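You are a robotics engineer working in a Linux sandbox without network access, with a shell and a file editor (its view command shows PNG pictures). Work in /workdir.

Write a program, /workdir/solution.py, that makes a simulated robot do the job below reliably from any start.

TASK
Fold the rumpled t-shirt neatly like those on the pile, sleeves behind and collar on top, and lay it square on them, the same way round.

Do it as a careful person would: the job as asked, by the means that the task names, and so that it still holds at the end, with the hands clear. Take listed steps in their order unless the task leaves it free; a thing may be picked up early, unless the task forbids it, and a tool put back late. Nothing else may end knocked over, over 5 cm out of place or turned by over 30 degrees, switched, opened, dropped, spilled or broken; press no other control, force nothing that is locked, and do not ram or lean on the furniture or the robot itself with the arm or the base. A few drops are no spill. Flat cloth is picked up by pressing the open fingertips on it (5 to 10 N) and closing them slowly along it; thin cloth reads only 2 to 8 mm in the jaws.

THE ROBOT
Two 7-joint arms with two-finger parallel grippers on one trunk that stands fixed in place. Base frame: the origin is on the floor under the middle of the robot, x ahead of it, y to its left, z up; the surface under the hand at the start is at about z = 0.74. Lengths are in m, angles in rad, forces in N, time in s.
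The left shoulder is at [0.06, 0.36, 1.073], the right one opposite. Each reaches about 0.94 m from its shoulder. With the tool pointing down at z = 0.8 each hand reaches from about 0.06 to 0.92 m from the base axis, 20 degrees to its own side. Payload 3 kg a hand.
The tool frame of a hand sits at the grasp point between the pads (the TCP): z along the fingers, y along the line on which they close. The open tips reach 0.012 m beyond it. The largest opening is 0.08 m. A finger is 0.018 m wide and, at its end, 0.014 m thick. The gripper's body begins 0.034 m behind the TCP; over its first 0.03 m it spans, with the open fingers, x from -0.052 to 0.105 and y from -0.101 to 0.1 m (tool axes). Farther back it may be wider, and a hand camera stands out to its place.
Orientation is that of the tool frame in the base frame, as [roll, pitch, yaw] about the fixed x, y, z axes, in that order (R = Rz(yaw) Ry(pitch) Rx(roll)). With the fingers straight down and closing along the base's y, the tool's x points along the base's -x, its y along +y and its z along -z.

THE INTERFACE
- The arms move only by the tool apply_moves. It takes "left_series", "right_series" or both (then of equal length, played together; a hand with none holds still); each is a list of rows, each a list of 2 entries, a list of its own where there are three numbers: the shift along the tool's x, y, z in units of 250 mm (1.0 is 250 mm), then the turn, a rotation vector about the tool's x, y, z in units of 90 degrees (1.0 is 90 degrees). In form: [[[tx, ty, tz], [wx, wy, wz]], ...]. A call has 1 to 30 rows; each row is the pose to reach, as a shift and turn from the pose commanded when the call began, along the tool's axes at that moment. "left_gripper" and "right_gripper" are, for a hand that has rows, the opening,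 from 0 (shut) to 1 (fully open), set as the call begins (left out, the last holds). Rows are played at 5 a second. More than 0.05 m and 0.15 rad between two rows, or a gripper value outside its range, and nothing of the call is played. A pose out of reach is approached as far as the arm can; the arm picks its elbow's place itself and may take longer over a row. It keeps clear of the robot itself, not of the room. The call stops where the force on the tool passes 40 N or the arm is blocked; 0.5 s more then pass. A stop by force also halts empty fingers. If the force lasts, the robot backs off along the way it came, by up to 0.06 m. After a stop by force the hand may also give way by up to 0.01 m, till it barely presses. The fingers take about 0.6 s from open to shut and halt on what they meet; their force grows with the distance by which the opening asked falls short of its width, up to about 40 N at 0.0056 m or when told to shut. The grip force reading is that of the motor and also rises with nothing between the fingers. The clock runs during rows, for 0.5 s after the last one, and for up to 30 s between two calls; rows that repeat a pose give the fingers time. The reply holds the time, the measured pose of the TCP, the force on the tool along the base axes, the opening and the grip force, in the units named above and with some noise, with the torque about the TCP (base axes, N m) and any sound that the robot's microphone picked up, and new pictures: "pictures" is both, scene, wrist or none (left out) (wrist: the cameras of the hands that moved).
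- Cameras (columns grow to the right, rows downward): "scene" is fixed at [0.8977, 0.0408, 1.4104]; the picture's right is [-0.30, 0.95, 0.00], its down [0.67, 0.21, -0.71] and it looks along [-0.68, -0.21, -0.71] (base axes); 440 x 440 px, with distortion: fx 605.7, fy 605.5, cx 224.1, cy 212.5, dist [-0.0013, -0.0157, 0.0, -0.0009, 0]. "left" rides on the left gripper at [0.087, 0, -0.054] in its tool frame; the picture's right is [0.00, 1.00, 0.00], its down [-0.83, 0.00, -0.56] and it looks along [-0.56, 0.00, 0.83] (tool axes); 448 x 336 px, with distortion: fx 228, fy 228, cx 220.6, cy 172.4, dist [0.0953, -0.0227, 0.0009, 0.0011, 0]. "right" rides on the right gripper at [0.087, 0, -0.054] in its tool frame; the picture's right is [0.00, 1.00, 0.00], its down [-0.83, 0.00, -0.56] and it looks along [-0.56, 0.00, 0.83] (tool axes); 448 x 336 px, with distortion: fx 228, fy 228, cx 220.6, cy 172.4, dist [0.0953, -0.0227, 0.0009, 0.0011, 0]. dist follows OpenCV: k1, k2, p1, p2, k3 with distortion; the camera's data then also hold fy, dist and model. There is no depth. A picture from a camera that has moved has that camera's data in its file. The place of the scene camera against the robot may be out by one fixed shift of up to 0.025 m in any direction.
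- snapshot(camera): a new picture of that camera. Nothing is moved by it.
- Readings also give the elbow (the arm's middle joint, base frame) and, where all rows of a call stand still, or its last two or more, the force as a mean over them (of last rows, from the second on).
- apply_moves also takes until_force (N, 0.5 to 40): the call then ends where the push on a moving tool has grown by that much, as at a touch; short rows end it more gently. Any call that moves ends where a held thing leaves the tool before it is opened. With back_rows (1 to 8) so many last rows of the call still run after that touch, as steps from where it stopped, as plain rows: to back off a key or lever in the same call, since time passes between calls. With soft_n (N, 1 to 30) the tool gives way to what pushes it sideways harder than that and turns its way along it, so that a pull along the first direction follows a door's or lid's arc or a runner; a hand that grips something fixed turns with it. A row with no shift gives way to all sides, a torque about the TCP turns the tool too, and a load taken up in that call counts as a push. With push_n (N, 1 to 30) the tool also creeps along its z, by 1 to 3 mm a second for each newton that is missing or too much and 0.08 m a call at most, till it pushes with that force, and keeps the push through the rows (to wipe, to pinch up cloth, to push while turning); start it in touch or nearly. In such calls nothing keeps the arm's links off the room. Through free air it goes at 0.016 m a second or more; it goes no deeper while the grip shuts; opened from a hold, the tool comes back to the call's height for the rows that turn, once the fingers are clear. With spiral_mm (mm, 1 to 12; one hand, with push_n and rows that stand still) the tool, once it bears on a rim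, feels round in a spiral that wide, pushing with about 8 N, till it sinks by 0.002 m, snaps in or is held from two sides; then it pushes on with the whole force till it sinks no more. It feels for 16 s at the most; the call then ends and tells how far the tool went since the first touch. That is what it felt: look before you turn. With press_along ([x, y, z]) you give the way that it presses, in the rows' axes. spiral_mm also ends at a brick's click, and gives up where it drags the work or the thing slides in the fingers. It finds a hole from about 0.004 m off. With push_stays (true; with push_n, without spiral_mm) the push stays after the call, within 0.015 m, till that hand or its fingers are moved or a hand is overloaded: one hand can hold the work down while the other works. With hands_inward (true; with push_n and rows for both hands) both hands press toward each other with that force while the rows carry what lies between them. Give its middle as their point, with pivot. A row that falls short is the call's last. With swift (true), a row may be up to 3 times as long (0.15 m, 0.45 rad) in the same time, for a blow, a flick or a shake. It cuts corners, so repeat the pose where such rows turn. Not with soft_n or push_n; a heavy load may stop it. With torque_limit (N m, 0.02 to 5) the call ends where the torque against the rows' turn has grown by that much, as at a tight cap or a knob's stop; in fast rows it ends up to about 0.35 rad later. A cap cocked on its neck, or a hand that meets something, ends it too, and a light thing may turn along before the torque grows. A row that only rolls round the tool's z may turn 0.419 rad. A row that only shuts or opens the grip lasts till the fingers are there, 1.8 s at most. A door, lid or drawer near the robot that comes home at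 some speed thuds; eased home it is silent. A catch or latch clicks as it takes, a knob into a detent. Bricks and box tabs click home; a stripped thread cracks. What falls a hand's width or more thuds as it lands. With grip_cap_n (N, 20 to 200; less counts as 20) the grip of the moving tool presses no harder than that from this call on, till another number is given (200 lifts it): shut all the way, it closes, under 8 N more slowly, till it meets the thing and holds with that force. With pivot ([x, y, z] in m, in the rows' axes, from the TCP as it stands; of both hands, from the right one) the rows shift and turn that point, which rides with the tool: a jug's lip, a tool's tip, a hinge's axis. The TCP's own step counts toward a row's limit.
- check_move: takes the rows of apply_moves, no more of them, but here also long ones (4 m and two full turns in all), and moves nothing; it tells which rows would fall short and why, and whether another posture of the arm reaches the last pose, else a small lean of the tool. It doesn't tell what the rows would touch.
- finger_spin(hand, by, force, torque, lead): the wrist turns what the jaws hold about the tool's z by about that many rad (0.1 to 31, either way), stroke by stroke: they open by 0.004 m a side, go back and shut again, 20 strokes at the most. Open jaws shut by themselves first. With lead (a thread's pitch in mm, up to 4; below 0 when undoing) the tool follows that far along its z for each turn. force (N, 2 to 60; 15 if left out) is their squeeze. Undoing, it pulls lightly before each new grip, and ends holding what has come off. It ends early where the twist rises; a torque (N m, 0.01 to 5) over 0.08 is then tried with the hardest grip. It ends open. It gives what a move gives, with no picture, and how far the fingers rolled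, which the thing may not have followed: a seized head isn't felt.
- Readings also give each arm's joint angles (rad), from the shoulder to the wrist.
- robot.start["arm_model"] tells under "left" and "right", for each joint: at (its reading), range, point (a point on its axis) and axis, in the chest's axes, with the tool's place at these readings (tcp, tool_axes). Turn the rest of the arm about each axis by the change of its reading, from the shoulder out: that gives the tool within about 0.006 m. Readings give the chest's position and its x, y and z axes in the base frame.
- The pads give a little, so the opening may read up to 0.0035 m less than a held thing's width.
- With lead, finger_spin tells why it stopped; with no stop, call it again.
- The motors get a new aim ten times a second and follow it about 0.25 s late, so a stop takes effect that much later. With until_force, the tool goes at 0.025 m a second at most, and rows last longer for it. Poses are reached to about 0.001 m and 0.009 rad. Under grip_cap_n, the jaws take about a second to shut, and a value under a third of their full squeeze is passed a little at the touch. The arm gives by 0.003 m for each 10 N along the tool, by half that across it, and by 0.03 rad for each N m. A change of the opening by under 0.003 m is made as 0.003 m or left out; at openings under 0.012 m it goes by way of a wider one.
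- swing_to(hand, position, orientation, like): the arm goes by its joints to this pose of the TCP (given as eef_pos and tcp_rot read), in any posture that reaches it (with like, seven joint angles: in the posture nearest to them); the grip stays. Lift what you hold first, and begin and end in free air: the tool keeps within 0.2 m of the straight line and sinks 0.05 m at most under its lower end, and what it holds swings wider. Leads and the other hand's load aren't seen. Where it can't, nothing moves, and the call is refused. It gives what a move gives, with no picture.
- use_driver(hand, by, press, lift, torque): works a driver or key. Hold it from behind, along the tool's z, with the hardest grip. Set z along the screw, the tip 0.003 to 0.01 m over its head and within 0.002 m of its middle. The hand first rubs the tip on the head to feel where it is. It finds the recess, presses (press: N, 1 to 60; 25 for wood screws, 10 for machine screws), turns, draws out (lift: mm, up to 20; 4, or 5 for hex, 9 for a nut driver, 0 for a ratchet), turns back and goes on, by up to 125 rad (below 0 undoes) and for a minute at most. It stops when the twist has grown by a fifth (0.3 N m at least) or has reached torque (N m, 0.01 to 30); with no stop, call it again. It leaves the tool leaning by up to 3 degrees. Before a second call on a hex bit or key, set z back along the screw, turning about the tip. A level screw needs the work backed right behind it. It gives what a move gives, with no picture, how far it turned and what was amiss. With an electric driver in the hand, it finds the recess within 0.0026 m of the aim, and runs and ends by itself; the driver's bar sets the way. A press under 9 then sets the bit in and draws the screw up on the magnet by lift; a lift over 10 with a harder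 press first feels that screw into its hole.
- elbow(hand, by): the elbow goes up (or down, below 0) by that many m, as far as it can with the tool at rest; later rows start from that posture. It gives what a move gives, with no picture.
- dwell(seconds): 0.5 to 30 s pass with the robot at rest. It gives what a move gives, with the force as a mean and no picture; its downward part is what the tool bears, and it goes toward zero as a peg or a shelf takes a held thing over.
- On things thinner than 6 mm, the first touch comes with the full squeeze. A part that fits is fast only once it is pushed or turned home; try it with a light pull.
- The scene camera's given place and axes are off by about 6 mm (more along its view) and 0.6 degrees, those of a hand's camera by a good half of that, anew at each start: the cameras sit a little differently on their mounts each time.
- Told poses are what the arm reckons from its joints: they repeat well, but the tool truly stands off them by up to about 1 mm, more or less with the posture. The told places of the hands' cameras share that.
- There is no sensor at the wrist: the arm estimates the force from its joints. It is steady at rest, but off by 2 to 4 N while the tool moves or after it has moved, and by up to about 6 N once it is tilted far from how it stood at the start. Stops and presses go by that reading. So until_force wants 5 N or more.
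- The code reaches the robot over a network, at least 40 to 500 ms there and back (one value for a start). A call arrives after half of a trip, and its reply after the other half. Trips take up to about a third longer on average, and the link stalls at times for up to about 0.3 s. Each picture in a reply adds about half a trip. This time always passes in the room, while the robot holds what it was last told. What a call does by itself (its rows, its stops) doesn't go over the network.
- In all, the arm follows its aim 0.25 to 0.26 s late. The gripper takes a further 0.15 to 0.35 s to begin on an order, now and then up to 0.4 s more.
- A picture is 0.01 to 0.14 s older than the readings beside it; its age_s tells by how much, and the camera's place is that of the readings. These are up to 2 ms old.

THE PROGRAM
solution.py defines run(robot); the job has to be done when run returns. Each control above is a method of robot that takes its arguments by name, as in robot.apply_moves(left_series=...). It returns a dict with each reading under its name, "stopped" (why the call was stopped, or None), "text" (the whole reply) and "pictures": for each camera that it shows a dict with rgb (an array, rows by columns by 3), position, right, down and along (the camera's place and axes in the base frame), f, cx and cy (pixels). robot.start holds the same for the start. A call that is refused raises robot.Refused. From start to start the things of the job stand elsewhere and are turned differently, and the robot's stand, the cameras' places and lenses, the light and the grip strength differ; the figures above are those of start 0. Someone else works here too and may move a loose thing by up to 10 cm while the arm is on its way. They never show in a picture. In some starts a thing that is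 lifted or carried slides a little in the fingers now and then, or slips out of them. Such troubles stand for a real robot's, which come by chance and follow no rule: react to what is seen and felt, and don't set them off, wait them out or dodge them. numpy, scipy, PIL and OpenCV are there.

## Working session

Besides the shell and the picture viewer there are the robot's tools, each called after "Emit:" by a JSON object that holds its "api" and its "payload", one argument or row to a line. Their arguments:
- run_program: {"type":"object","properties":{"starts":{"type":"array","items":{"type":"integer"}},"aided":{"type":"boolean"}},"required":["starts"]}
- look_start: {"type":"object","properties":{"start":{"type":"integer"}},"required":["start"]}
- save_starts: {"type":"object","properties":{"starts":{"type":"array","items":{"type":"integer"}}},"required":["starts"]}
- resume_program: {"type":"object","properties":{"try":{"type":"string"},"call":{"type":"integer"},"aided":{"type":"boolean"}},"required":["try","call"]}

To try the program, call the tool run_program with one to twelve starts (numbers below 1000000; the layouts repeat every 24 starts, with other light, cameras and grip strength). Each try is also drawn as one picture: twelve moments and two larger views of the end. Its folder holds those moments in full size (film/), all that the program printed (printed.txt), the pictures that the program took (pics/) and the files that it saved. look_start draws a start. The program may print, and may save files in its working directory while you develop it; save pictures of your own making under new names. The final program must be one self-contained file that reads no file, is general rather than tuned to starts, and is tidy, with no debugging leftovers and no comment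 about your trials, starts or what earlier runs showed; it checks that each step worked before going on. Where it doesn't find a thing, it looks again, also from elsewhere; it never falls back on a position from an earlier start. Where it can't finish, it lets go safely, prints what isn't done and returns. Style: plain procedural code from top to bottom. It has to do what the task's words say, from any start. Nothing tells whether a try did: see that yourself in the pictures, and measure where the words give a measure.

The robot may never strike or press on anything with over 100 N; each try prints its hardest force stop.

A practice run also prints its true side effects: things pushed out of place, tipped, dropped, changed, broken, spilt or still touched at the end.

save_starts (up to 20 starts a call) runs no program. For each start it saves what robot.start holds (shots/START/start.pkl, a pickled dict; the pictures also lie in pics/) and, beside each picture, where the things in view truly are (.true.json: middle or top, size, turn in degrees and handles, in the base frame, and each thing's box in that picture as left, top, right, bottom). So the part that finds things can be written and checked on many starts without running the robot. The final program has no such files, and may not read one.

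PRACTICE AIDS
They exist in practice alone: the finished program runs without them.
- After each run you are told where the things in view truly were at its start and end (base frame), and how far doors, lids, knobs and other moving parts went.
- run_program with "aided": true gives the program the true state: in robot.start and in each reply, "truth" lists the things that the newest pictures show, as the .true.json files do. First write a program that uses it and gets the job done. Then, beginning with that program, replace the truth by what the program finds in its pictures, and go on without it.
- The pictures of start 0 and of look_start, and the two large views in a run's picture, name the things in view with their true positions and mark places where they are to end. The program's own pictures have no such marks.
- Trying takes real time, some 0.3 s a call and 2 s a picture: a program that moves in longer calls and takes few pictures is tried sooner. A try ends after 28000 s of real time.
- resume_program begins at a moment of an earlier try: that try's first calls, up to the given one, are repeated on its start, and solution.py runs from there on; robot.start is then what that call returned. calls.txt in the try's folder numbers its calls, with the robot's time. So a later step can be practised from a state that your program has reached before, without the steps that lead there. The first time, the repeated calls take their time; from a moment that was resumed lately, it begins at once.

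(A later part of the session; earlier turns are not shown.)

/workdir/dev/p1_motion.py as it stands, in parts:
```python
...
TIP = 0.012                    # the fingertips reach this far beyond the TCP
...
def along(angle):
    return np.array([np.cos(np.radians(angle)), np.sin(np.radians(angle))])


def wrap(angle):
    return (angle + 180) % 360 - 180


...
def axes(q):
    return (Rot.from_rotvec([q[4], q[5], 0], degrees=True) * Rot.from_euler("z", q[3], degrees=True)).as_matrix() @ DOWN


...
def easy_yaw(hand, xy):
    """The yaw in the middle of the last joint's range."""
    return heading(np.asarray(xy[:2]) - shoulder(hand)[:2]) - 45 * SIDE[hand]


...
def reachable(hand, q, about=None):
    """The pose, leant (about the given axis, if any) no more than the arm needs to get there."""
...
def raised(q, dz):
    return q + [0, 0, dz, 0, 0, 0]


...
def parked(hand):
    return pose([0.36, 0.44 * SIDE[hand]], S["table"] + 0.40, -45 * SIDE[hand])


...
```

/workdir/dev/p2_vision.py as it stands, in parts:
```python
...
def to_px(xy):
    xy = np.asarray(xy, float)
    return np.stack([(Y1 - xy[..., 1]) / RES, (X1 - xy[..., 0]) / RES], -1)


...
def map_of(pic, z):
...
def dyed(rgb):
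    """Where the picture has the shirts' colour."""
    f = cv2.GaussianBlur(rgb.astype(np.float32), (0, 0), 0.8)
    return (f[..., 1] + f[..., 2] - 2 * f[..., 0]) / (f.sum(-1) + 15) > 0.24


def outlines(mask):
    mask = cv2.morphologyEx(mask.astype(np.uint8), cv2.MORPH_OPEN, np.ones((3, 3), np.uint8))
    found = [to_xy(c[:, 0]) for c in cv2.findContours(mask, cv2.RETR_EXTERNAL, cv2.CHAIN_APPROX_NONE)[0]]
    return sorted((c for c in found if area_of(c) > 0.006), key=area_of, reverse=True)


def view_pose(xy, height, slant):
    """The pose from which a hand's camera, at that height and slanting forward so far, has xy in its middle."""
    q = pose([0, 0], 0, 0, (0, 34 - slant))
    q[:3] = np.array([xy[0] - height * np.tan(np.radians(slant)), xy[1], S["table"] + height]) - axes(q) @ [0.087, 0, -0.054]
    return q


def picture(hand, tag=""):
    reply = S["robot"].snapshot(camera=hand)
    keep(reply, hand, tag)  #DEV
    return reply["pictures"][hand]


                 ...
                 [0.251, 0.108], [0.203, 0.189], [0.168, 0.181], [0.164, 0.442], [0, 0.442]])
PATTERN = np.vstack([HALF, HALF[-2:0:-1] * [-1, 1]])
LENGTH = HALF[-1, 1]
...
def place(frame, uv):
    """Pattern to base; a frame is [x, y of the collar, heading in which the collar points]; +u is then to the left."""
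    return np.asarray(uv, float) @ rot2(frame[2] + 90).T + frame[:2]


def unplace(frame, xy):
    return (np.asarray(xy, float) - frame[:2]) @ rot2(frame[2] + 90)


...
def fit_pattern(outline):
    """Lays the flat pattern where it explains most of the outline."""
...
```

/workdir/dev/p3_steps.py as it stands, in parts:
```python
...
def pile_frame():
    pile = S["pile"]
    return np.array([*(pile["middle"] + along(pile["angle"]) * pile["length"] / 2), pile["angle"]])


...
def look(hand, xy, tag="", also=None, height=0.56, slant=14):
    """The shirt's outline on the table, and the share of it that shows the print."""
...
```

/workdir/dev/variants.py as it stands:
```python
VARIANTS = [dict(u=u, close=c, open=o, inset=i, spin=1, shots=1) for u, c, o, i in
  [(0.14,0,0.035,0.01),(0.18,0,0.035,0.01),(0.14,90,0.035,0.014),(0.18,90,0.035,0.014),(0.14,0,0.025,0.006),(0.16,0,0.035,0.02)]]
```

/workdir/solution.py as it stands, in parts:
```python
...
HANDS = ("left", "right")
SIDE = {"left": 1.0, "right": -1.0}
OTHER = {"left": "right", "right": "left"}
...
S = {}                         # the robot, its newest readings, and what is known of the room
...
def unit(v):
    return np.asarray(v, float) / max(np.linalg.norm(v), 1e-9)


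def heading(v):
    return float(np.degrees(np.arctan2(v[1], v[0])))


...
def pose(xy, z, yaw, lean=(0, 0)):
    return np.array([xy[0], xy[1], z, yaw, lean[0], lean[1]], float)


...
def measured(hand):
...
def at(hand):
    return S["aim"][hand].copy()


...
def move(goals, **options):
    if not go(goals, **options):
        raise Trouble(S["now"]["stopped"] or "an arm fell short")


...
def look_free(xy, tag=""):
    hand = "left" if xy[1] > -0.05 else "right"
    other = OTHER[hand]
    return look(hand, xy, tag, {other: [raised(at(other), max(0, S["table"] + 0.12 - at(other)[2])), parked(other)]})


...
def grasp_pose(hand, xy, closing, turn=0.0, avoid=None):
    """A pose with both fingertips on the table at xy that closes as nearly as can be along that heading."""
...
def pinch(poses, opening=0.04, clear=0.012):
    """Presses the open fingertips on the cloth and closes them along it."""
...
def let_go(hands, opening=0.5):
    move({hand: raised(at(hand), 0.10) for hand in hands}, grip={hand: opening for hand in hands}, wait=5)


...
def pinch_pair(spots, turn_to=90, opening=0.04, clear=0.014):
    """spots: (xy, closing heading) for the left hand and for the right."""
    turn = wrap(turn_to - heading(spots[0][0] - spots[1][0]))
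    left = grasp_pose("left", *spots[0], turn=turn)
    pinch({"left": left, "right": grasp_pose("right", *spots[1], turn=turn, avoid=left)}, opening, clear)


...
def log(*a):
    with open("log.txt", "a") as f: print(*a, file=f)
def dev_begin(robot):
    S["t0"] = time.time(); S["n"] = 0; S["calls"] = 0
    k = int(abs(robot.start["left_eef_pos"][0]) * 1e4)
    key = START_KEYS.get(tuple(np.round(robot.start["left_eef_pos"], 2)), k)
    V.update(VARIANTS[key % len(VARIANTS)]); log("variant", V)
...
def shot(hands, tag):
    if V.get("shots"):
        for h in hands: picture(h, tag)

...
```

View /workdir/tmp/m.png

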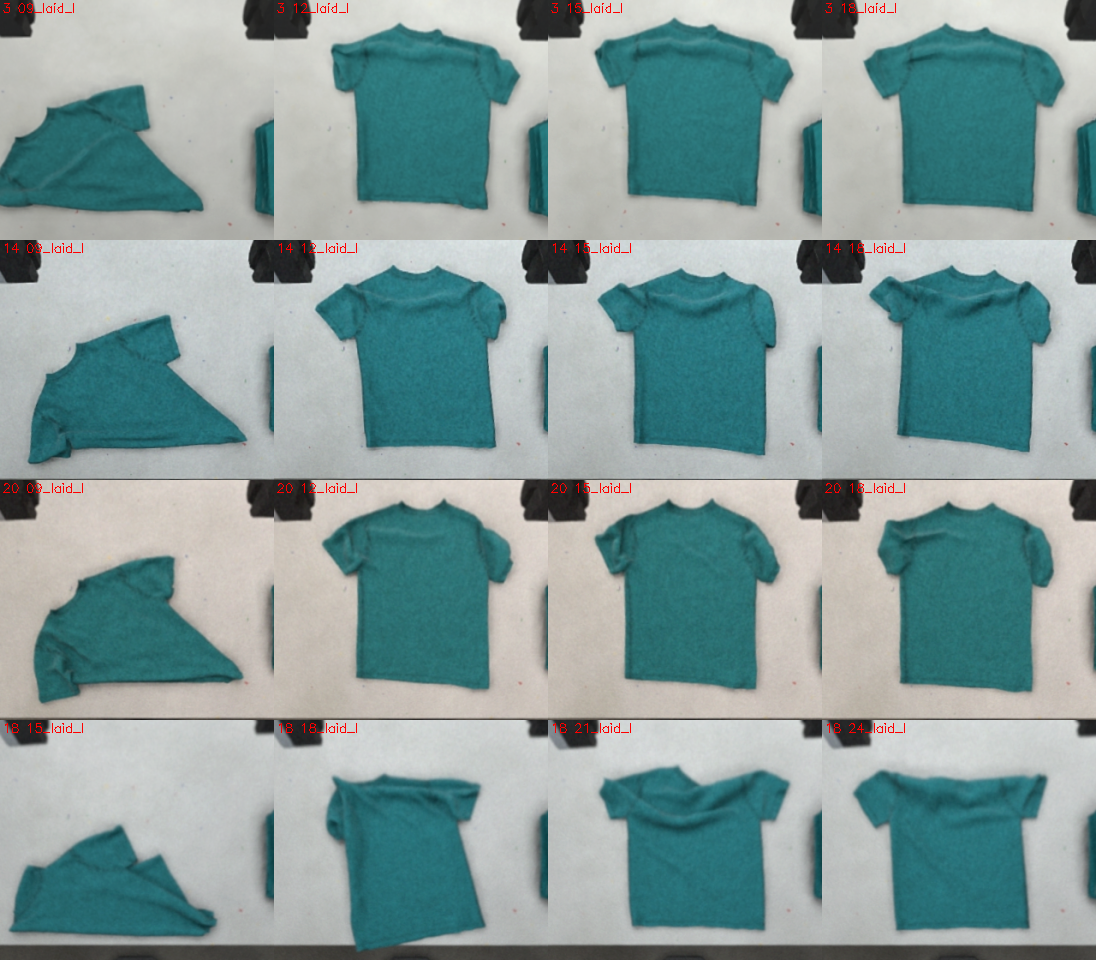

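```bash
cd /workdir; cat > dev/t4.py <<'E'
import sys
exec(open('/workdir/dev/show.py').read().split("if __name__")[0])
fs=['008_start3/18_laid_l','008_start20/12_laid_l','008_start14/12_laid_l','008_start14/09_laid_l']
ims=[]
for f in fs:
    d=pickle.load(open(f'/workdir/runs/{f}.pkl','rb')); pic=d['pic']
    top=map_of(pic,0.744); o=outlines(dyed(top))[0]
    fit=fit_pattern(o); fr=fit['frame']
    # resample picture in the pattern frame at 1 mm
    uv=np.stack(np.meshgrid(np.arange(0.27,-0.27,-0.001),np.arange(-0.04,0.48,0.001)),-1)
    px=to_px(place(fr,uv.reshape(-1,2))).reshape(uv.shape).astype(np.float32)
    im=cv2.remap(top,px[...,0],px[...,1],cv2.INTER_CUBIC)
    im=np.clip(im*1.3,0,255).astype(np.uint8)[:,:,::-1].copy()
    for u in np.arange(-0.25,0.26,0.05): cv2.line(im,(int(round((0.27-u)*1000)),0),(int(round((0.27-u)*1000)),520),(0,0,255) if abs(u)<1e-6 else (90,90,200),1)
    for v in np.arange(0,0.46,0.05): cv2.line(im,(0,int(round((v+0.04)*1000))),(540,int(round((v+0.04)*1000))),(90,90,200),1)
    ims.append(im)
    print(f,fr,[t for t in d['truth'] if 'own_corners' in t] if d['truth'] else None)
cv2.imwrite('/workdir/tmp/m.png',np.vstack([np.hstack(ims[:2]),np.hstack(ims[2:])]))
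E
python3 dev/t4.py
```

```text
008_start3/18_laid_l [ 0.81362286  0.01375944 -0.18096892] [{'name': 'teal t-shirt', 'centre': [0.617, 0.003, 0.744], 'corners': [[0.734, -0.196, 0.749], [0.73, 0.245, 0.75], [0.402, 0.152, 0.742], [0.384, -0.149, 0.753]], 'top_z': 0.765, 'own_corners': [[0.384, -0.149, 0.753], [0.403, 0.148, 0.752], [0.728, 0.236, 0.749], [0.702, -0.194, 0.741]], 'lies_open': 0.92, 'neck': [0.805, 0.002, 0.742]}]
008_start20/12_laid_l [ 0.82120759 -0.0035007   1.57952405] [{'name': 'teal t-shirt', 'centre': [0.626, -0.018, 0.744], 'corners': [[0.724, -0.218, 0.748], [0.736, 0.209, 0.75], [0.417, 0.136, 0.748], [0.391, -0.171, 0.752]], 'top_z': 0.767, 'own_corners': [[0.391, -0.165, 0.742], [0.416, 0.125, 0.749], [0.736, 0.209, 0.75], [0.713, -0.196, 0.741]], 'lies_open': 0.9, 'neck': [0.812, -0.02, 0.742]}]
008_start14/12_laid_l [0.81228528 0.02290284 7.30782959] [{'name': 'teal t-shirt', 'centre': [0.618, -0.019, 0.744], 'corners': [[0.397, -0.194, 0.743], [0.751, -0.201, 0.746], [0.724, 0.222, 0.75], [0.397, 0.107, 0.742]], 'top_z': 0.766, 'own_corners': [[0.397, -0.194, 0.743], [0.396, 0.106, 0.753], [0.724, 0.222, 0.75], [0.707, -0.204, 0.741]], 'lies_open': 0.89, 'neck': [0.803, -0.005, 0.742]}]
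008_start14/09_laid_l [ 0.58487211  0.17824684 47.58721163] [{'name': 'teal t-shirt', 'centre': [0.49, 0.027, 0.746], 'corners': [[0.415, -0.244, 0.756], [0.703, -0.07, 0.747], [0.565, 0.214, 0.753], [0.361, 0.252, 0.753]], 'top_z': 0.767, 'own_corners': [[0.416, -0.234, 0.759], [0.551, -0.008, 0.742], [0.361, 0.252, 0.753], [0.702, -0.059, 0.749]], 'lies_open': 0.67, 'neck': [0.59, 0.168, 0.742]}]
```

View /workdir/tmp/m.png

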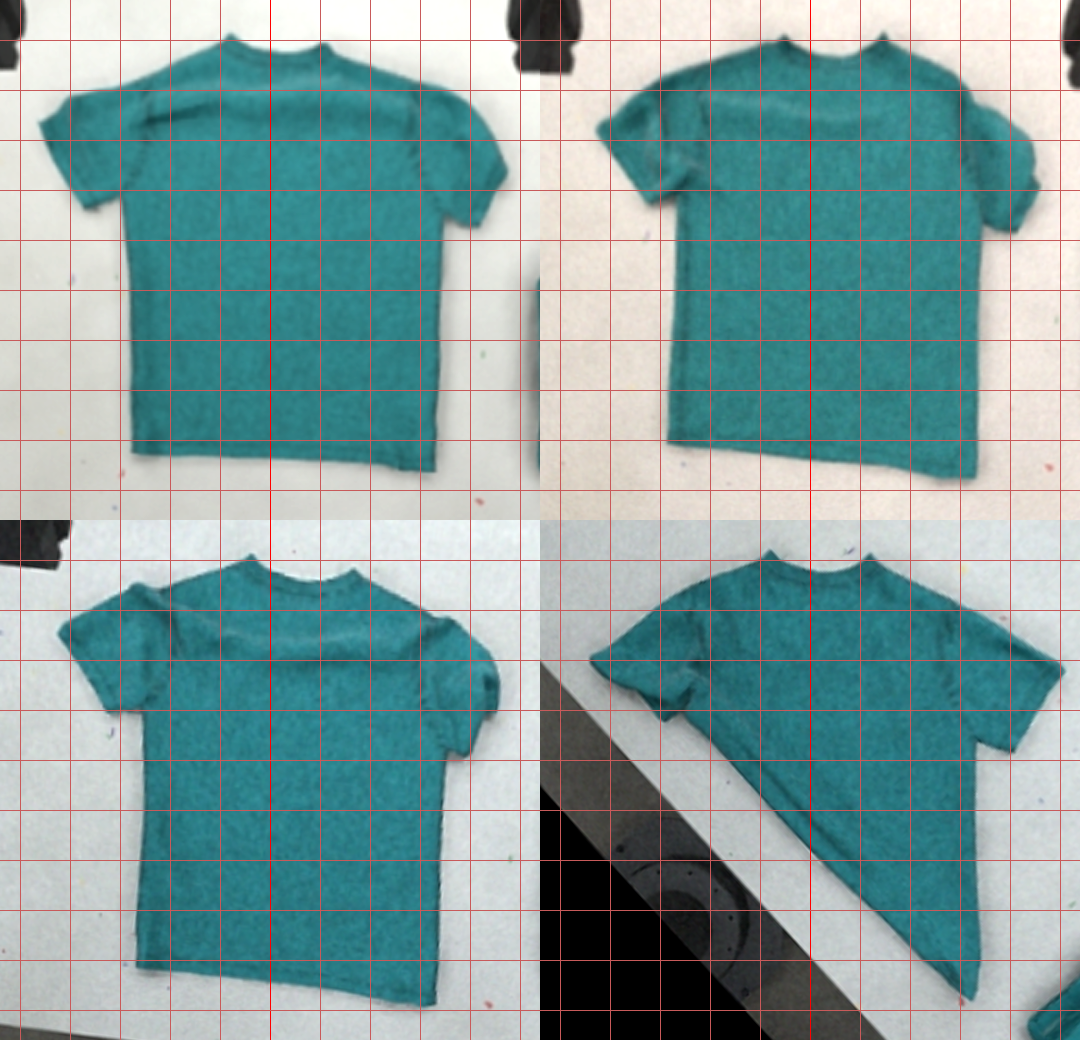

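```bash
cd /workdir; head -3 runs/008_start3/log.txt | cut -c1-300; grep -n "^pile" runs/008_start3/log.txt
python3 - <<'E'
import re
p='/workdir/dev/p2_vision.py'; s=open(p).read()
a=s.index('HALF = '); b=s.index('PATTERN = ')
s=s[:a]+'''HALF = np.array([[0, 0.018], [0.028, 0.014], [0.05, 0.0], [0.092, 0.022], [0.135, 0.045], [0.19, 0.078],
                 [0.242, 0.112], [0.194, 0.192], [0.157, 0.183], [0.152, 0.432], [0, 0.432]])
'''+s[b:]
open(p,'w').write(s)
E
cat > dev/x_exp.py <<'E'

def cuff_of(outline, frame, s):
    """A spot just inside the middle of the sleeve's end, and the heading along that end."""
    uv = unplace(frame, outline) * [s, 1]
    way = unit([0.86, 0.5])
    uv = uv[(uv[:, 1] < 0.24) & (uv[:, 0] > 0.1)]
    depth = uv @ way
    end = uv[depth > depth.max() - 0.014]
    across = np.array([way[1], -way[0]])
    mid = (np.min(end @ across) + np.max(end @ across)) / 2
    spot = across * mid + way * (depth.max() - 0.022)
    return place(frame, spot * [s, 1]), heading(place(frame, across * [s, 1]) - frame[:2])

def spread_sleeves(outline, frame):
    spots = [cuff_of(outline, frame, s) for s in (1, -1)]
    pinch_pair(spots, opening=0.03)
    goals = {}
    for hand in HANDS:
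        q = at(hand); t = place(frame, [SIDE[hand] * 0.212, 0.142])
        goals[hand] = [pose(q[:2], q[2] + 0.02, q[3]), pose(t, q[2] + 0.02, q[3]), pose(t, q[2] + 0.008, q[3])]
    move(goals, grip={h: 0 for h in HANDS}, step=0.015)
    let_go(HANDS)

def fold_over(targets, rise, land, lean=None):
    route = {}
    for hand, target in targets.items():
        q = at(hand)
        reach = np.linalg.norm(target - q[:2]); way = unit(target - q[:2])
        route[hand] = []
        for t in np.linspace(0, np.pi, 7)[1:]:
            share = (1 - np.cos(t)) / 2
            tilt = np.array([-way[1], way[0]]) * (lean or 0) * share
            route[hand].append(pose(q[:2] + (target - q[:2]) * share, q[2] + rise * reach * np.sin(t) + land * share, q[3], tilt))
    move({h: r[:3] for h, r in route.items()}, grip={hand: 0 for hand in targets}, step=0.03)
    picture("scene", "over")
    move({h: r[3:] for h, r in route.items()}, step=0.03)
    picture("scene", "over"); shot(targets, "over")
    let_go(list(targets), 0.4)

def fold_side(outline, frame, s):
    line = 0.088
    uv = unplace(frame, outline)
    corner = uv[np.argmax(uv @ [s, 1])]
    hem = corner - [s * 0.016, 0.032]
    cuff, closing = cuff_of(outline, frame, s)
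    far = "left" if s > 0 else "right"
    near = OTHER[far]
    poses = {far: grasp_pose(far, cuff, closing)}
    poses[near] = grasp_pose(near, place(frame, hem), frame[2], avoid=poses[far])
    pinch(poses, 0.03)
    targets = {hand: place(frame, [s * 2 * line - uv[0], uv[1]]) for hand, uv in ((far, unplace(frame, cuff)), (near, hem))}
    fold_over(targets, 0.35, 0.015)

def run(robot):
    S.update(robot=robot, now=robot.start, table=0.74)
    S["aim"] = {hand: measured(hand) for hand in HANDS}
    dev_begin(robot)
    S["pile"] = dict(middle=np.array([0.487, -0.342]), angle=0.0, width=0.18, length=0.216, top=0.80); S["near"] = 0.265
    S["bench"] = np.array([0.805, 0.02, 0.0])
    try:
        centre = place(S["bench"], [0, 0.22])
        outline, _ = look_free(centre, "laid")
        fit = fit_pattern(outline); log("fit", {k: np.round(fit[k], 3) for k in ("frame", "score", "outside", "cover")})
        spread_sleeves(outline, fit["frame"])
        outline, _ = look_free(centre, "spread")
        fit = fit_pattern(outline); log("fit", {k: np.round(fit[k], 3) for k in ("frame", "score", "outside", "cover")})
        frame = fit["frame"]
        for s in (-1, 1):
            fold_side(outline, frame, s)
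            outline, _ = look_free(centre, "side")
    except Exception:
        import traceback; log(traceback.format_exc())
E
cat > dev/build.py <<'E'
import sys, pickle, numpy as np, glob
starts=[int(s) for s in sys.argv[1].split(',')] if len(sys.argv)>1 and sys.argv[1] else []
keys={}
for i,s in enumerate(starts):
    try: keys[tuple(float(x) for x in np.round(pickle.load(open(f'/workdir/shots/{s}/start.pkl','rb'))['left_eef_pos'],2))]=i
    except FileNotFoundError: pass
src=''.join(open(f).read() for f in sorted(glob.glob('/workdir/dev/p[0-9]_*.py')))
src+=f"\nSTART_KEYS = {keys!r}\n"+open('/workdir/dev/variants.py').read()
for x in sys.argv[2:]: src+=open(f'/workdir/dev/{x}.py').read()
open('/workdir/solution.py','w').write(src)
compile(src,'solution.py','exec')
E
echo 'VARIANTS = [dict(shots=1)]' > dev/variants.py
python3 dev/build.py "" x_exp
```

```text
variant {'u': 0.18, 'close': 90, 'open': 0.035, 'inset': 0.014, 'spin': 1, 'shots': 1}
#1 survey t=2.3/3 | r [0.504, -0.15, 1.219] [0, 0, 20] F[1.4, 0.3, -1.6] w=0.0801 g=0.0 | l [0.36, 0.441, 1.14] [-45, 0, 0] F[-2.2, -0.1, 0.7] w=0.0801 g=0.0
#2 pic 01_survey_r
6:pile {'middle': array([ 0.48133406, -0.34303474]), 'angle': np.float64(1.1934738159179688), 'width': 0.17933610081672668, 'length': 0.21557816863059998, 'top': np.float64(0.7955685729961901)} near 0.2679999999999999 bench [0.812      0.02163331 0.        ]
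```

Emit:
{"api": "resume_program", "payload": {
  "try": "008_start3",
  "call": 75,
  "aided": true
}}

```text
start 3: the program ran to its end; ended at 244 s after 13 calls; force stops 0; side effects: none; picture: runs/009_start3/film.png
truly, at the start (base frame, m): teal t-shirt middle [0.593, 0.082, 0.77], its own corners (two of the hem, then the upper outer ends) [[0.561, 0.1, 0.741], [0.581, 0.155, 0.742], [0.556, 0.122, 0.763], [0.626, 0.075, 0.741]], the middle of its top edge [0.638, 0.138, 0.743], 21% lying open; folded teal t-shirt middle [0.487, -0.342, 0.792], turned -90.0 degrees; folded teal t-shirt middle [0.5, -0.343, 0.771], turned -89.0 degrees; folded teal t-shirt middle [0.491, -0.34, 0.75], turned -91.0 degrees
truly, at the end (base frame, m): teal t-shirt middle [0.642, 0.002, 0.745], its own corners (two of the hem, then the upper outer ends) [[0.445, -0.187, 0.753], [0.425, 0.116, 0.752], [0.718, 0.251, 0.741], [0.729, -0.208, 0.741]], the middle of its top edge [0.819, 0.022, 0.742], 85% lying open; folded teal t-shirt middle [0.487, -0.342, 0.792], turned -90.0 degrees; folded teal t-shirt middle [0.5, -0.343, 0.771], turned -89.0 degrees; folded teal t-shirt middle [0.491, -0.34, 0.75], turned -91.0 degrees
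```

```bash
cd /workdir; ls runs | tail -3
```

```text
008_start7
008_start8
009_start3
```

```bash
cd /workdir; cut -c1-330 runs/009_start3/log.txt; python3 dev/show.py 009 '.' 4 240
```

```text
variant {'shots': 1}
#1 look<look_free t=212.0/5 | l [0.509, 0.018, 1.219] [0, 0, 20] F[-1.7, -0.7, 1.5] w=0.0801 g=0.0 | r [0.361, -0.441, 1.141] [45, 0, 0] F[0.5, 1.0, 1.8] w=0.0399 g=0.0
#2 pic 01_laid_l
fit {'frame': array([ 0.829, -0.003, -0.626]), 'score': np.float64(0.721), 'outside': np.float64(0.011), 'cover': np.float64(0.952)}
#3 pinch<pinch_pair t=219.3/14 | l [0.695, 0.207, 0.766] [-60, 0, 0] F[-1.1, -0.1, 1.1] w=0.0297 g=0.0 | r [0.65, -0.18, 0.766] [190, 0, 0] F[1.1, 1.0, -0.6] w=0.0297 g=0.1
#4 touch_down<pinch t=221.3/23 | l [0.696, 0.206, 0.754] [-60, 0, 0] F[-1.5, -0.7, 2.6] w=0.0297 g=0.2 touched
#5 touch_down<pinch t=223.2/35 | r [0.651, -0.18, 0.756] [190, 0, 0] F[0.3, 1.1, 0.8] w=0.0297 g=0.1 touched
#6 pinch<pinch_pair t=225.2/51 | l [0.696, 0.206, 0.754] [-60, 0, 0] F[-4.3, 0.5, 5.6] w=0.0028 g=43.1 | r [0.651, -0.18, 0.755] [190, 0, 0] F[-0.2, 1.8, 6.9] w=0.0032 g=43.4
#7 pic 02_pinch_l
#8 pic 03_pinch_r
#9 spread_sleeves t=229.1/77 | l [0.689, 0.209, 0.761] [-60, 0, 0] F[-1.4, -2.8, 0.6] w=0.0028 g=43.1 | r [0.684, -0.213, 0.76] [190, 0, 0] F[0.8, 3.7, 0.4] w=0.0032 g=43.1
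#10 let_go<spread_sleeves t=233.3/94 | l [0.689, 0.211, 0.86] [-60, 0, 0] F[-1.8, -0.2, 0.5] w=0.0399 g=0.2 | r [0.684, -0.214, 0.858] [190, 0, 0] F[0.3, -0.5, -0.4] w=0.0399 g=0.0
#11 look<look_free t=238.8/102 | l [0.509, 0.02, 1.218] [0, 0, 20] F[-0.9, -0.6, 1.0] w=0.0798 g=0.0 | r [0.361, -0.44, 1.137] [45, 0, 0] F[1.5, 1.2, -1.1] w=0.0399 g=0.0
#12 pic 04_spread_l
fit {'frame': array([0.837, 0.022, 7.564]), 'score': np.float64(0.423), 'outside': np.float64(0.016), 'cover': np.float64(0.855)}
no grasp pose left [ 0.47561557 -0.16392718] 501.41396487723796
#13 pinch<fold_side t=243.7/110 | r [0.626, -0.254, 0.936] [54, 0, 0] F[-1.6, -1.5, 1.9] w=0.0301 g=0.0 | l [0.485, -0.111, 0.972] [-58, 0, 6] F[-2.1, -0.4, 0.3] w=0.0301 g=0.0 SHORT None want {'right': [0.713, -0.191, 0.764, 57.39, 0.0, 0.0], 'left': [0.476, -0.164, 0.764, -82.436, 0.0, 0.0]} :: : [[1.0, 0.0001, 0.0001], [-0.00
Traceback (most recent call last):
  File "solution.py", line 715, in run
    fold_side(outline, frame, s)
    ~~~~~~~~~^^^^^^^^^^^^^^^^^^^
  File "solution.py", line 696, in fold_side
    pinch(poses, 0.03)
    ~~~~~^^^^^^^^^^^^^
  File "solution.py", line 409, in pinch
    move(route, grip={hand: opening / 0.08 for hand in poses})
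    ~~~~^^^^^^^^^^^^^^^^^^^^^^^^^^^^^^^^^^^^^^^^^^^^^^^^^^^^^^
  File "solution.py", line 139, in move
    raise Trouble(S["now"]["stopped"] or "an arm fell short")
<run_path>.Trouble: an arm fell short
```

View /workdir/tmp/m.png

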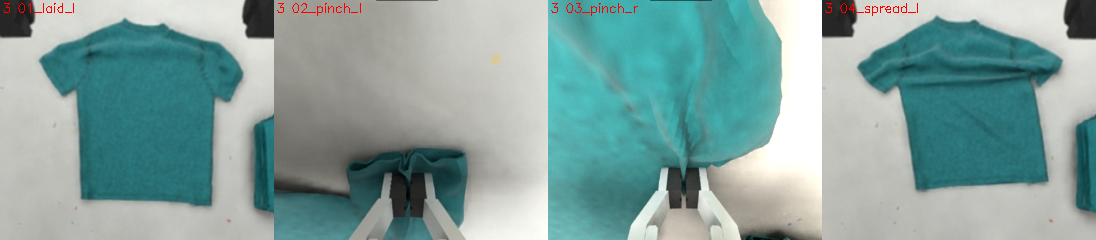

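```bash
cd /workdir; cat > dev/x_exp.py <<'E'

def cuff_of(outline, frame, s):
    uv = unplace(frame, outline) * [s, 1]
    uv = uv[(uv[:, 1] < 0.24) & (uv[:, 0] > 0.1)]
    tip = uv[np.argmax(uv @ [1, 0.1])]
    inward = unit(uv[np.linalg.norm(uv - tip, axis=1) < 0.045].mean(0) - tip)
    return (tip + 0.028 * inward) * [s, 1]

def hem_of(outline, frame, s):
    uv = unplace(frame, outline)
    return uv[np.argmax(uv @ [s, 1])] - [s * 0.018, 0.028]

def fold_over(targets, rise, land, lean=0):
    route = {}
    for hand, target in targets.items():
        q = at(hand)
        reach = np.linalg.norm(target - q[:2]); way = unit(target - q[:2])
        route[hand] = []
        for t in np.linspace(0, np.pi, 7)[1:]:
            share = (1 - np.cos(t)) / 2
            tilt = q[4:] + np.array([-way[1], way[0]]) * lean * share
            route[hand].append(pose(q[:2] + (target - q[:2]) * share, q[2] + rise * reach * np.sin(t) + land * share, q[3], tilt))
    move({h: r[:3] for h, r in route.items()}, grip={hand: 0 for hand in targets}, step=0.03)
    picture("scene", "over")
    move({h: r[3:] for h, r in route.items()}, step=0.03)
    picture("scene", "over"); shot(targets, "over")
    let_go(list(targets), 0.4)

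def leaning(hand, xy, yaw, lean):
    q = pose(xy, S["table"] + TIP, easy_yaw(hand, xy) + wrap(yaw - easy_yaw(hand, xy)), lean)
    q[:2] -= TIP * axes(q)[:2, 2]
    return q

def run(robot):
    S.update(robot=robot, now=robot.start, table=0.74)
    S["aim"] = {hand: measured(hand) for hand in HANDS}
    dev_begin(robot)
    S["pile"] = dict(middle=np.array([0.487, -0.342]), angle=0.0, width=0.18, length=0.216, top=0.80); S["near"] = 0.265
    S["bench"] = np.array([0.805, 0.02, 0.0])
    line = 0.088
    try:
        centre = place(S["bench"], [0, 0.22])
        outline, _ = look_free(centre, "laid")
        fit = fit_pattern(outline); log("fit", {k: np.round(fit[k], 3) for k in ("frame", "score", "outside", "cover")})
        frame = fit["frame"]
        mirror = lambda uv, s: place(frame, [s * 2 * line - uv[0], uv[1]])
        move({"left": parked("left")})
        uv = cuff_of(outline, frame, -1); log("cuff", uv)
        pinch({"right": grasp_pose("right", place(frame, uv), frame[2])}, 0.026)
        fold_over({"right": mirror(uv, -1)}, 0.35, 0.015)
        outline, _ = look("right", centre, "side")
        uv = hem_of(outline, frame, -1); log("hem", uv)
        pinch({"right": grasp_pose("right", place(frame, uv), frame[2])}, 0.026)
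        fold_over({"right": mirror(uv, -1)}, 0.35, 0.012)
        outline, _ = look("right", centre, "side")
        cuff, hem = cuff_of(outline, frame, 1), hem_of(outline, frame, 1); log("cuff", cuff, "hem", hem)
        poses = {"left": leaning("left", place(frame, cuff), -90, (-20, 0)), "right": leaning("right", place(frame, hem), 90, (20, 0))}
        move({"right": raised(poses["right"], 0.2)})
        pinch(poses, 0.026)
        fold_over({"left": mirror(cuff, 1), "right": mirror(hem, 1)}, 0.35, 0.015)
        outline, _ = look_free(centre, "side")
        uv = unplace(frame, outline)
        end = uv[:, 1].max(); log("strip", uv.min(0), uv.max(0))
        spots = {hand: np.array([SIDE[hand] * 0.068, 0.045]) for hand in HANDS}
        pinch({hand: leaning(hand, place(frame, spots[hand]), -90 * SIDE[hand], (-8 * SIDE[hand], 0)) for hand in HANDS}, 0.03, 0.022)
        fold_over({hand: place(frame, [spots[hand][0], end + 0.005 - spots[hand][1]]) for hand in HANDS}, 0.38, 0.022)
        outline, _ = look_free(centre, "half")
        uv = unplace(frame, outline); log("bundle", uv.min(0), uv.max(0))
        u = (uv[:, 0].min() + uv[:, 0].max()) / 2
        v = uv[abs(uv[:, 0] - u) < 0.02, 1].min()
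        move({"left": parked("left")})
        q = leaning("right", place(frame, [u, v + 0.03]), -90 + frame[2], (0, 0)); q[3] = 180 + 90 + frame[2] if q[3] > 180 else q[3]
        pinch({"right": q}, 0.04, 0.035)
        up = raised(at("right"), 0.28); up[:2] -= along(frame[2]) * 0.15
        move({"right": [up]}, grip={"right": 0}, step=0.03)
        picture("right", "hang"); picture("scene", "hang")
        top, pf, yaw = S["pile"]["top"] + TIP, pile_frame(), 90
        L = S["pile"]["length"]
        move({"right": [pose(place(pf, [0, -0.01]), top + 0.24, yaw)]}, hold=2)
        picture("scene", "hang2")
        move({"right": [pose(place(pf, [0, 0.0]), top + L - 0.04, yaw), pose(place(pf, [0, L - 0.06]), top + 0.04, yaw),
                        pose(place(pf, [0, L - 0.02]), top + 0.012, yaw)]}, step=0.025)
        picture("right", "down"); picture("scene", "down")
        let_go(["right"])
        move({"right": view_pose(S["pile"]["middle"], 0.42, 4)}, grip={"right": 1}, hold=1)
        picture("right", "end")
    except Exception:
        import traceback; log(traceback.format_exc())
E
python3 dev/build.py "" x_exp
```

```text
(no output)
```

Emit:
{"api": "resume_program", "payload": {
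  "try": "008_start3",
  "call": 75,
  "aided": true
}}

```text
start 3: the program ran to its end; ended at 324 s after 49 calls; force stops 0; side effects: party tee is still touched; picture: runs/010_start3/film.png
truly, at the start (base frame, m): teal t-shirt middle [0.593, 0.082, 0.77], its own corners (two of the hem, then the upper outer ends) [[0.561, 0.1, 0.741], [0.581, 0.155, 0.742], [0.556, 0.122, 0.763], [0.626, 0.075, 0.741]], the middle of its top edge [0.638, 0.138, 0.743], 21% lying open; folded teal t-shirt middle [0.487, -0.342, 0.792], turned -90.0 degrees; folded teal t-shirt middle [0.5, -0.343, 0.771], turned -89.0 degrees; folded teal t-shirt middle [0.491, -0.34, 0.75], turned -91.0 degrees
truly, at the end (base frame, m): teal t-shirt middle [0.618, 0.002, 0.752], its own corners (two of the hem, then the upper outer ends) [[0.449, -0.089, 0.749], [0.423, 0.077, 0.749], [0.722, -0.013, 0.777], [0.697, -0.012, 0.758]], the middle of its top edge [0.811, 0.001, 0.742], 41% lying open
```

```bash
cd /workdir; cut -c1-250 runs/010_start3/log.txt | grep -v " pic "; python3 dev/show.py 010 '.' 5 230
```

```text
variant {'shots': 1}
#1 look<look_free t=212.0/5 | l [0.509, 0.018, 1.219] [0, 0, 20] F[-1.7, -0.7, 1.5] w=0.0801 g=0.0 | r [0.361, -0.441, 1.141] [45, 0, 0] F[0.5, 1.0, 1.8] w=0.0399 g=0.0
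fit {'frame': array([ 0.828, -0.003, -0.553]), 'score': np.float64(0.72), 'outside': np.float64(0.012), 'cover': np.float64(0.953)}
#3  t=217.4/15 | l [0.36, 0.437, 1.141] [-45, 0, 0] F[-2.8, -0.3, 0.6] w=0.0801 g=0.0
cuff [-0.19478062  0.13655211]
#4 pinch t=221.4/22 | r [0.69, -0.196, 0.764] [110, 0, 0] F[-1.0, -0.1, 1.1] w=0.0259 g=0.1
#5 touch_down<pinch t=223.2/32 | r [0.69, -0.196, 0.756] [110, 0, 0] F[-0.8, 0.6, 1.8] w=0.0259 g=0.1 touched
#6 pinch<_run_code t=225.4/46 | r [0.691, -0.196, 0.756] [110, 0, 0] F[0.6, -0.4, 6.1] w=0.0032 g=41.0
#8 fold_over t=228.3/64 | r [0.691, -0.09, 0.835] [110, 0, 0] F[0.7, 0.7, -0.1] w=0.0032 g=41.0
#10 fold_over t=231.3/83 | r [0.691, 0.017, 0.769] [110, 0, 0] F[1.0, -0.6, 1.2] w=0.0032 g=41.5
#13 let_go<fold_over t=240.3/137 | r [0.691, 0.017, 0.868] [110, 0, 0] F[1.0, -0.1, -0.8] w=0.0322 g=0.1
#14 look t=245.4/144 | r [0.508, 0.018, 1.218] [0, 0, 20] F[-0.7, 0.1, 0.0] w=0.0801 g=0.1
hem [-0.11921562  0.36111947]
#16 pinch t=250.3/153 | r [0.465, -0.119, 0.762] [89, 1, 0] F[-0.8, -1.2, 1.0] w=0.0262 g=0.0
#17 touch_down<pinch t=252.1/164 | r [0.465, -0.119, 0.755] [89, 0, 0] F[-0.7, -1.3, 2.2] w=0.0164 g=0.1 touched
#18 pinch<_run_code t=254.5/180 | r [0.465, -0.119, 0.755] [89, 0, 0] F[-0.7, -1.1, 6.1] w=0.0024 g=37.7
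#20 fold_over t=257.0/196 | r [0.466, -0.087, 0.781] [89, 0, 0] F[0.0, -1.8, -0.6] w=0.0024 g=37.7
#22 fold_over t=259.3/210 | r [0.467, -0.056, 0.765] [89, 0, 0] F[1.2, -1.0, 1.3] w=0.0024 g=38.5
#25 let_go<fold_over t=268.1/261 | r [0.467, -0.056, 0.865] [89, 0, 0] F[0.5, 0.8, -2.2] w=0.0325 g=0.0
#26 look t=272.8/266 | r [0.508, 0.017, 1.218] [0, 0, 20] F[0.4, 0.8, 0.1] w=0.0801 g=0.0
cuff [0.21566488 0.12039497] hem [0.12444318 0.39782035]
#28  t=276.9/272 | r [0.431, 0.12, 0.952] [90, 20, 0] F[1.3, -0.4, 0.8] w=0.0801 g=0.0
#29 pinch t=281.6/283 | l [0.71, 0.219, 0.764] [-90, -20, 0] F[-1.1, -0.6, 0.8] w=0.0259 g=0.1 | r [0.431, 0.122, 0.763] [90, 20, 0] F[0.4, 0.4, -0.2] w=0.0255 g=0.1
#30 touch_down<pinch t=283.3/292 | l [0.71, 0.219, 0.756] [-90, -20, 0] F[-2.5, -1.3, 4.1] w=0.0259 g=0.0 touched
#31 touch_down<pinch t=285.0/300 | r [0.432, 0.122, 0.757] [90, 20, 0] F[0.3, -0.3, 0.8] w=0.0255 g=0.0 touched
#32 pinch<_run_code t=286.8/312 | l [0.71, 0.219, 0.756] [-90, -20, 0] F[-1.7, 0.1, 5.8] w=0.0024 g=43.2 | r [0.431, 0.123, 0.757] [90, 20, 0] F[0.3, -0.7, 6.3] w=0.0018 g=42.9
#35 fold_over t=290.9/340 | l [0.709, 0.088, 0.852] [-90, -20, 0] F[-2.2, -1.1, -1.0] w=0.0024 g=42.5 | r [0.431, 0.087, 0.787] [90, 20, 0] F[-0.3, 1.9, -0.6] w=0.0018 g=43.1
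#37 fold_over t=294.1/363 | l [0.708, -0.042, 0.77] [-90, -20, 0] F[-3.4, -0.1, 3.1] w=0.0024 g=43.2 | r [0.431, 0.052, 0.77] [90, 20, 0] F[0.7, 0.2, 2.3] w=0.0018 g=42.9
#41 let_go<fold_over t=300.2/407 | l [0.708, -0.042, 0.868] [-90, -20, 0] F[-2.2, -1.1, 0.3] w=0.0315 g=0.0 | r [0.431, 0.052, 0.869] [90, 20, 0] F[0.0, -1.3, 0.0] w=0.0318 g=0.0
#42 look<look_free t=305.1/412 | l [0.51, 0.02, 1.217] [0, 0, 20] F[-2.3, -1.6, 1.2] w=0.0801 g=0.1 | r [0.36, -0.44, 1.138] [45, 0, 0] F[1.5, 1.5, 0.6] w=0.0318 g=0.1
strip [-0.08317953  0.01091307] [0.10871501 0.43202477]
#44 pinch t=311.0/422 | l [0.784, 0.067, 0.771] [-90, -8, 0] F[-1.6, -0.2, 1.1] w=0.0297 g=0.0 | r [0.783, -0.072, 0.772] [90, 8, 0] F[0.3, 0.6, 0.5] w=0.0287 g=0.1
#45 touch_down<pinch t=313.4/433 | l [0.785, 0.067, 0.754] [-90, -8, 0] F[-2.9, -1.7, 3.1] w=0.0297 g=0.1 touched
#46 touch_down<pinch t=315.7/446 | r [0.783, -0.073, 0.754] [90, 8, 0] F[-0.9, -0.8, 0.6] w=0.0287 g=0.0 touched
#47 pinch<_run_code t=321.9/482 | l [0.785, 0.067, 0.753] [-90, -8, 0] F[-3.3, -1.2, 6.2] w=0.0024 g=10.0 | r [0.783, -0.073, 0.753] [90, 8, 0] F[-1.3, -2.4, 5.2] w=0.0 g=33.4
Traceback (most recent call last):
  File "solution.py", line 711, in run
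    pinch({hand: leaning(hand, place(frame, spots[hand]), -90 * SIDE[hand], (-8 * SIDE[hand], 0)) for hand in HANDS}, 0.03, 0.022)
    ~~~~~^^^^^^^^^^^^^^^^^^^^^^^^^^^^^^^^^^^^^^^^^^^^^^^^^^^^^^^^^^^^^^^^^^^^^^^^^^^^^^^^^^^^^^^^^^^^^^^^^^^^^^^^^^^^^^^^^^^^^^^^^
  File "solution.py", line 415, in pinch
    raise Trouble("the fingers caught no cloth")
<run_path>.Trouble: the fingers caught no cloth
```

View /workdir/tmp/m.png

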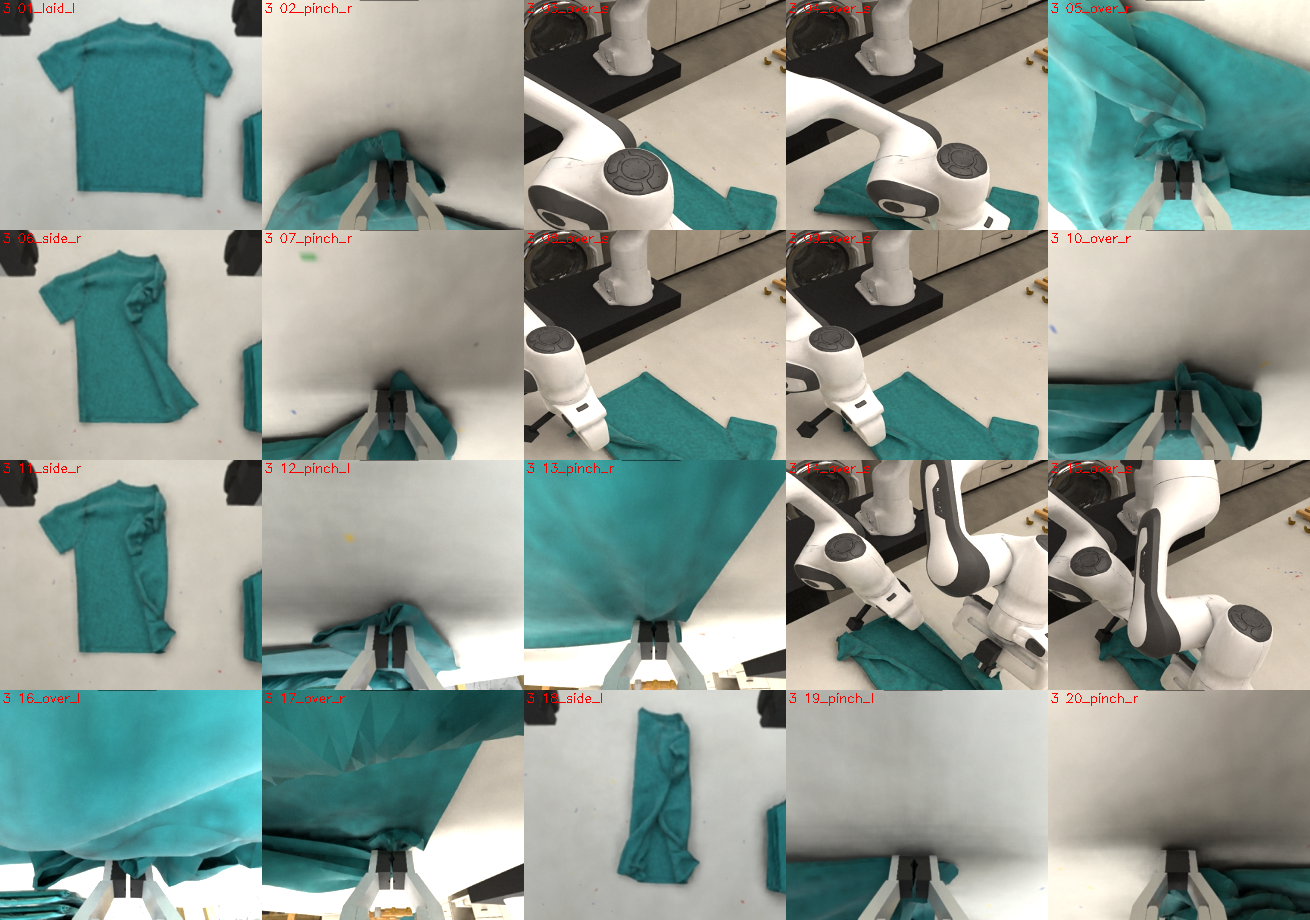

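```bash
cd /workdir; python3 dev/show.py 010 'side|laid' 2 520 3 0.5,0.5
```

```text
(no output)
```

View /workdir/tmp/m.png

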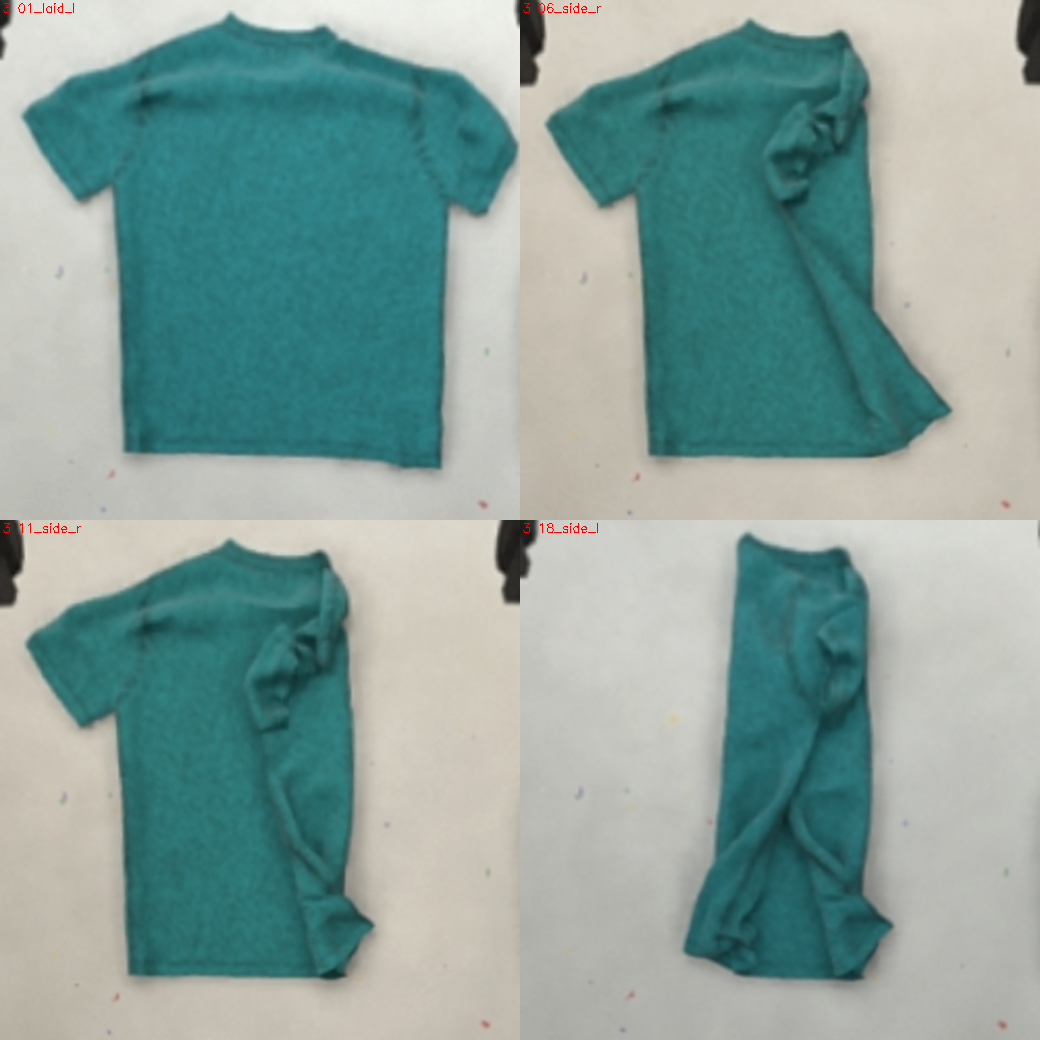

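```bash
cd /workdir; cat > dev/x_exp.py <<'E'

def leaning(hand, xy, yaw, lean):
    q = pose(xy, S["table"] + TIP, easy_yaw(hand, xy) + wrap(yaw - easy_yaw(hand, xy)), lean)
    q = reachable(hand, q, about=along(yaw + 90))
    q[:2] -= TIP * axes(q)[:2, 2]
    return q

def tuck(frame, outline, s, drag):
    line = 0.090
    uv = unplace(frame, outline); on = uv[abs(uv[:, 0] - s * line) < 0.01, 1]
    far = "left" if s < 0 else "right"; near = OTHER[far]
    v = {far: on.min() + 0.022, near: on.max() - 0.02}
    poses = {far: leaning(far, place(frame, [s * line, v[far]]), frame[2] + 180, (0, 0)), near: leaning(near, place(frame, [s * line, v[near]]), frame[2], (0, 0))}
    poses[far] = leaning(far, place(frame, [s * line, v[far]]), frame[2], (0, 0))
    log("poses", poses)
    move({h: raised(poses[h], 0.25) for h in HANDS})
    pinch(poses, 0.024)
    start = {h: at(h) for h in HANDS}
    out, pull = place(frame, [s, 0]) - frame[:2], {far: along(frame[2]) * 0.004, near: -along(frame[2]) * 0.004}
    def stage(shift, h):
        return {hand: start[hand] + [*(out * shift + pull[hand]), h, 0, 0, 0] for hand in HANDS}
    def through(*stages, **kw):
        move({hand: [stage(*x)[hand] for x in stages] for hand in HANDS}, step=0.025, **kw)
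    through((-0.03, 0.06), (-0.09, 0.125), (-0.155, 0.16), grip={h: 0 for h in HANDS}, hold=1)
    picture("scene", "over"); shot(HANDS, "over")
    through((-0.10, 0.115), (-0.05 + drag / 2, 0.06), (drag - 0.02, 0.025), (drag - 0.008, 0.008))
    shot(HANDS, "over")
    let_go(HANDS, 0.35)

def run(robot):
    S.update(robot=robot, now=robot.start, table=0.74)
    S["aim"] = {hand: measured(hand) for hand in HANDS}
    dev_begin(robot)
    S["pile"] = dict(middle=np.array([0.487, -0.342]), angle=0.0, width=0.189, length=0.229, top=0.803); S["near"] = 0.265
    S["bench"] = np.array([0.805, 0.02, 0.0])
    try:
        centre = place(S["bench"], [0, 0.22])
        outline, _ = look_free(centre, "laid")
        fit = fit_pattern(outline); log("fit", {k: np.round(fit[k], 3) for k in ("frame", "score", "outside", "cover")})
        frame = fit["frame"]
        tuck(frame, outline, -1, 0.03)
        outline, _ = look_free(centre, "side")
        uv = unplace(frame, outline)
        edge = [uv[abs(uv[:, 1] - v) < 0.01, 0].min() for v in np.arange(0.08, 0.4, 0.04)]; log("edge", np.round(edge, 3))
        frame[:2] = place(frame, [np.median(edge) + 0.09, 0])
        tuck(frame, outline, 1, 0.0)
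        outline, _ = look_free(centre, "side")
        uv = unplace(frame, outline)
        log("strip", uv.min(0), uv.max(0))
        v = uv[:, 1].min() + 0.225
        on = uv[abs(uv[:, 1] - v) < 0.01, 0]
        spots = {"left": [on.max() - 0.02, v], "right": [on.min() + 0.02, v]}
        pinch({hand: leaning(hand, place(frame, spots[hand]), frame[2] - 90 * SIDE[hand], (-8 * SIDE[hand], 0)) for hand in HANDS}, 0.03, 0.022)
        start = {h: at(h) for h in HANDS}
        mid = (start["left"] + start["right"]) / 2
        def through(*stages, **kw):
            move({hand: [start[hand] + [*(np.array(x) - mid[:3]), 0, 0, 0] for x in stages] for hand in HANDS}, step=0.025, **kw)
        through(mid[:3] + [0.10, 0, 0.13], mid[:3] + [0.16, 0, 0.24], mid[:3] + [0.12, 0, 0.32], grip={h: 0 for h in HANDS})
        picture("scene", "hang"); shot(HANDS, "hang")
        top, pf, L = S["pile"]["top"] + TIP, pile_frame(), 0.229
        P = lambda v, h: [*place(pf, [0, v]), top + h]
        through(P(-0.01, 0.25), hold=3)
        picture("scene", "hang")
        through(P(-0.005, 0.215), P(0.10, 0.11), P(0.19, 0.035), P(0.215, 0.012))
        picture("scene", "down"); shot(HANDS, "down")
        let_go(HANDS, 0.4)
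        move({"left": parked("left")})
        move({"right": view_pose(S["pile"]["middle"], 0.42, 4)}, grip={"right": 1}, hold=1)
        picture("right", "end")
    except Exception:
        import traceback; log(traceback.format_exc())
E
python3 dev/build.py "" x_exp
```

```text
(no output)
```

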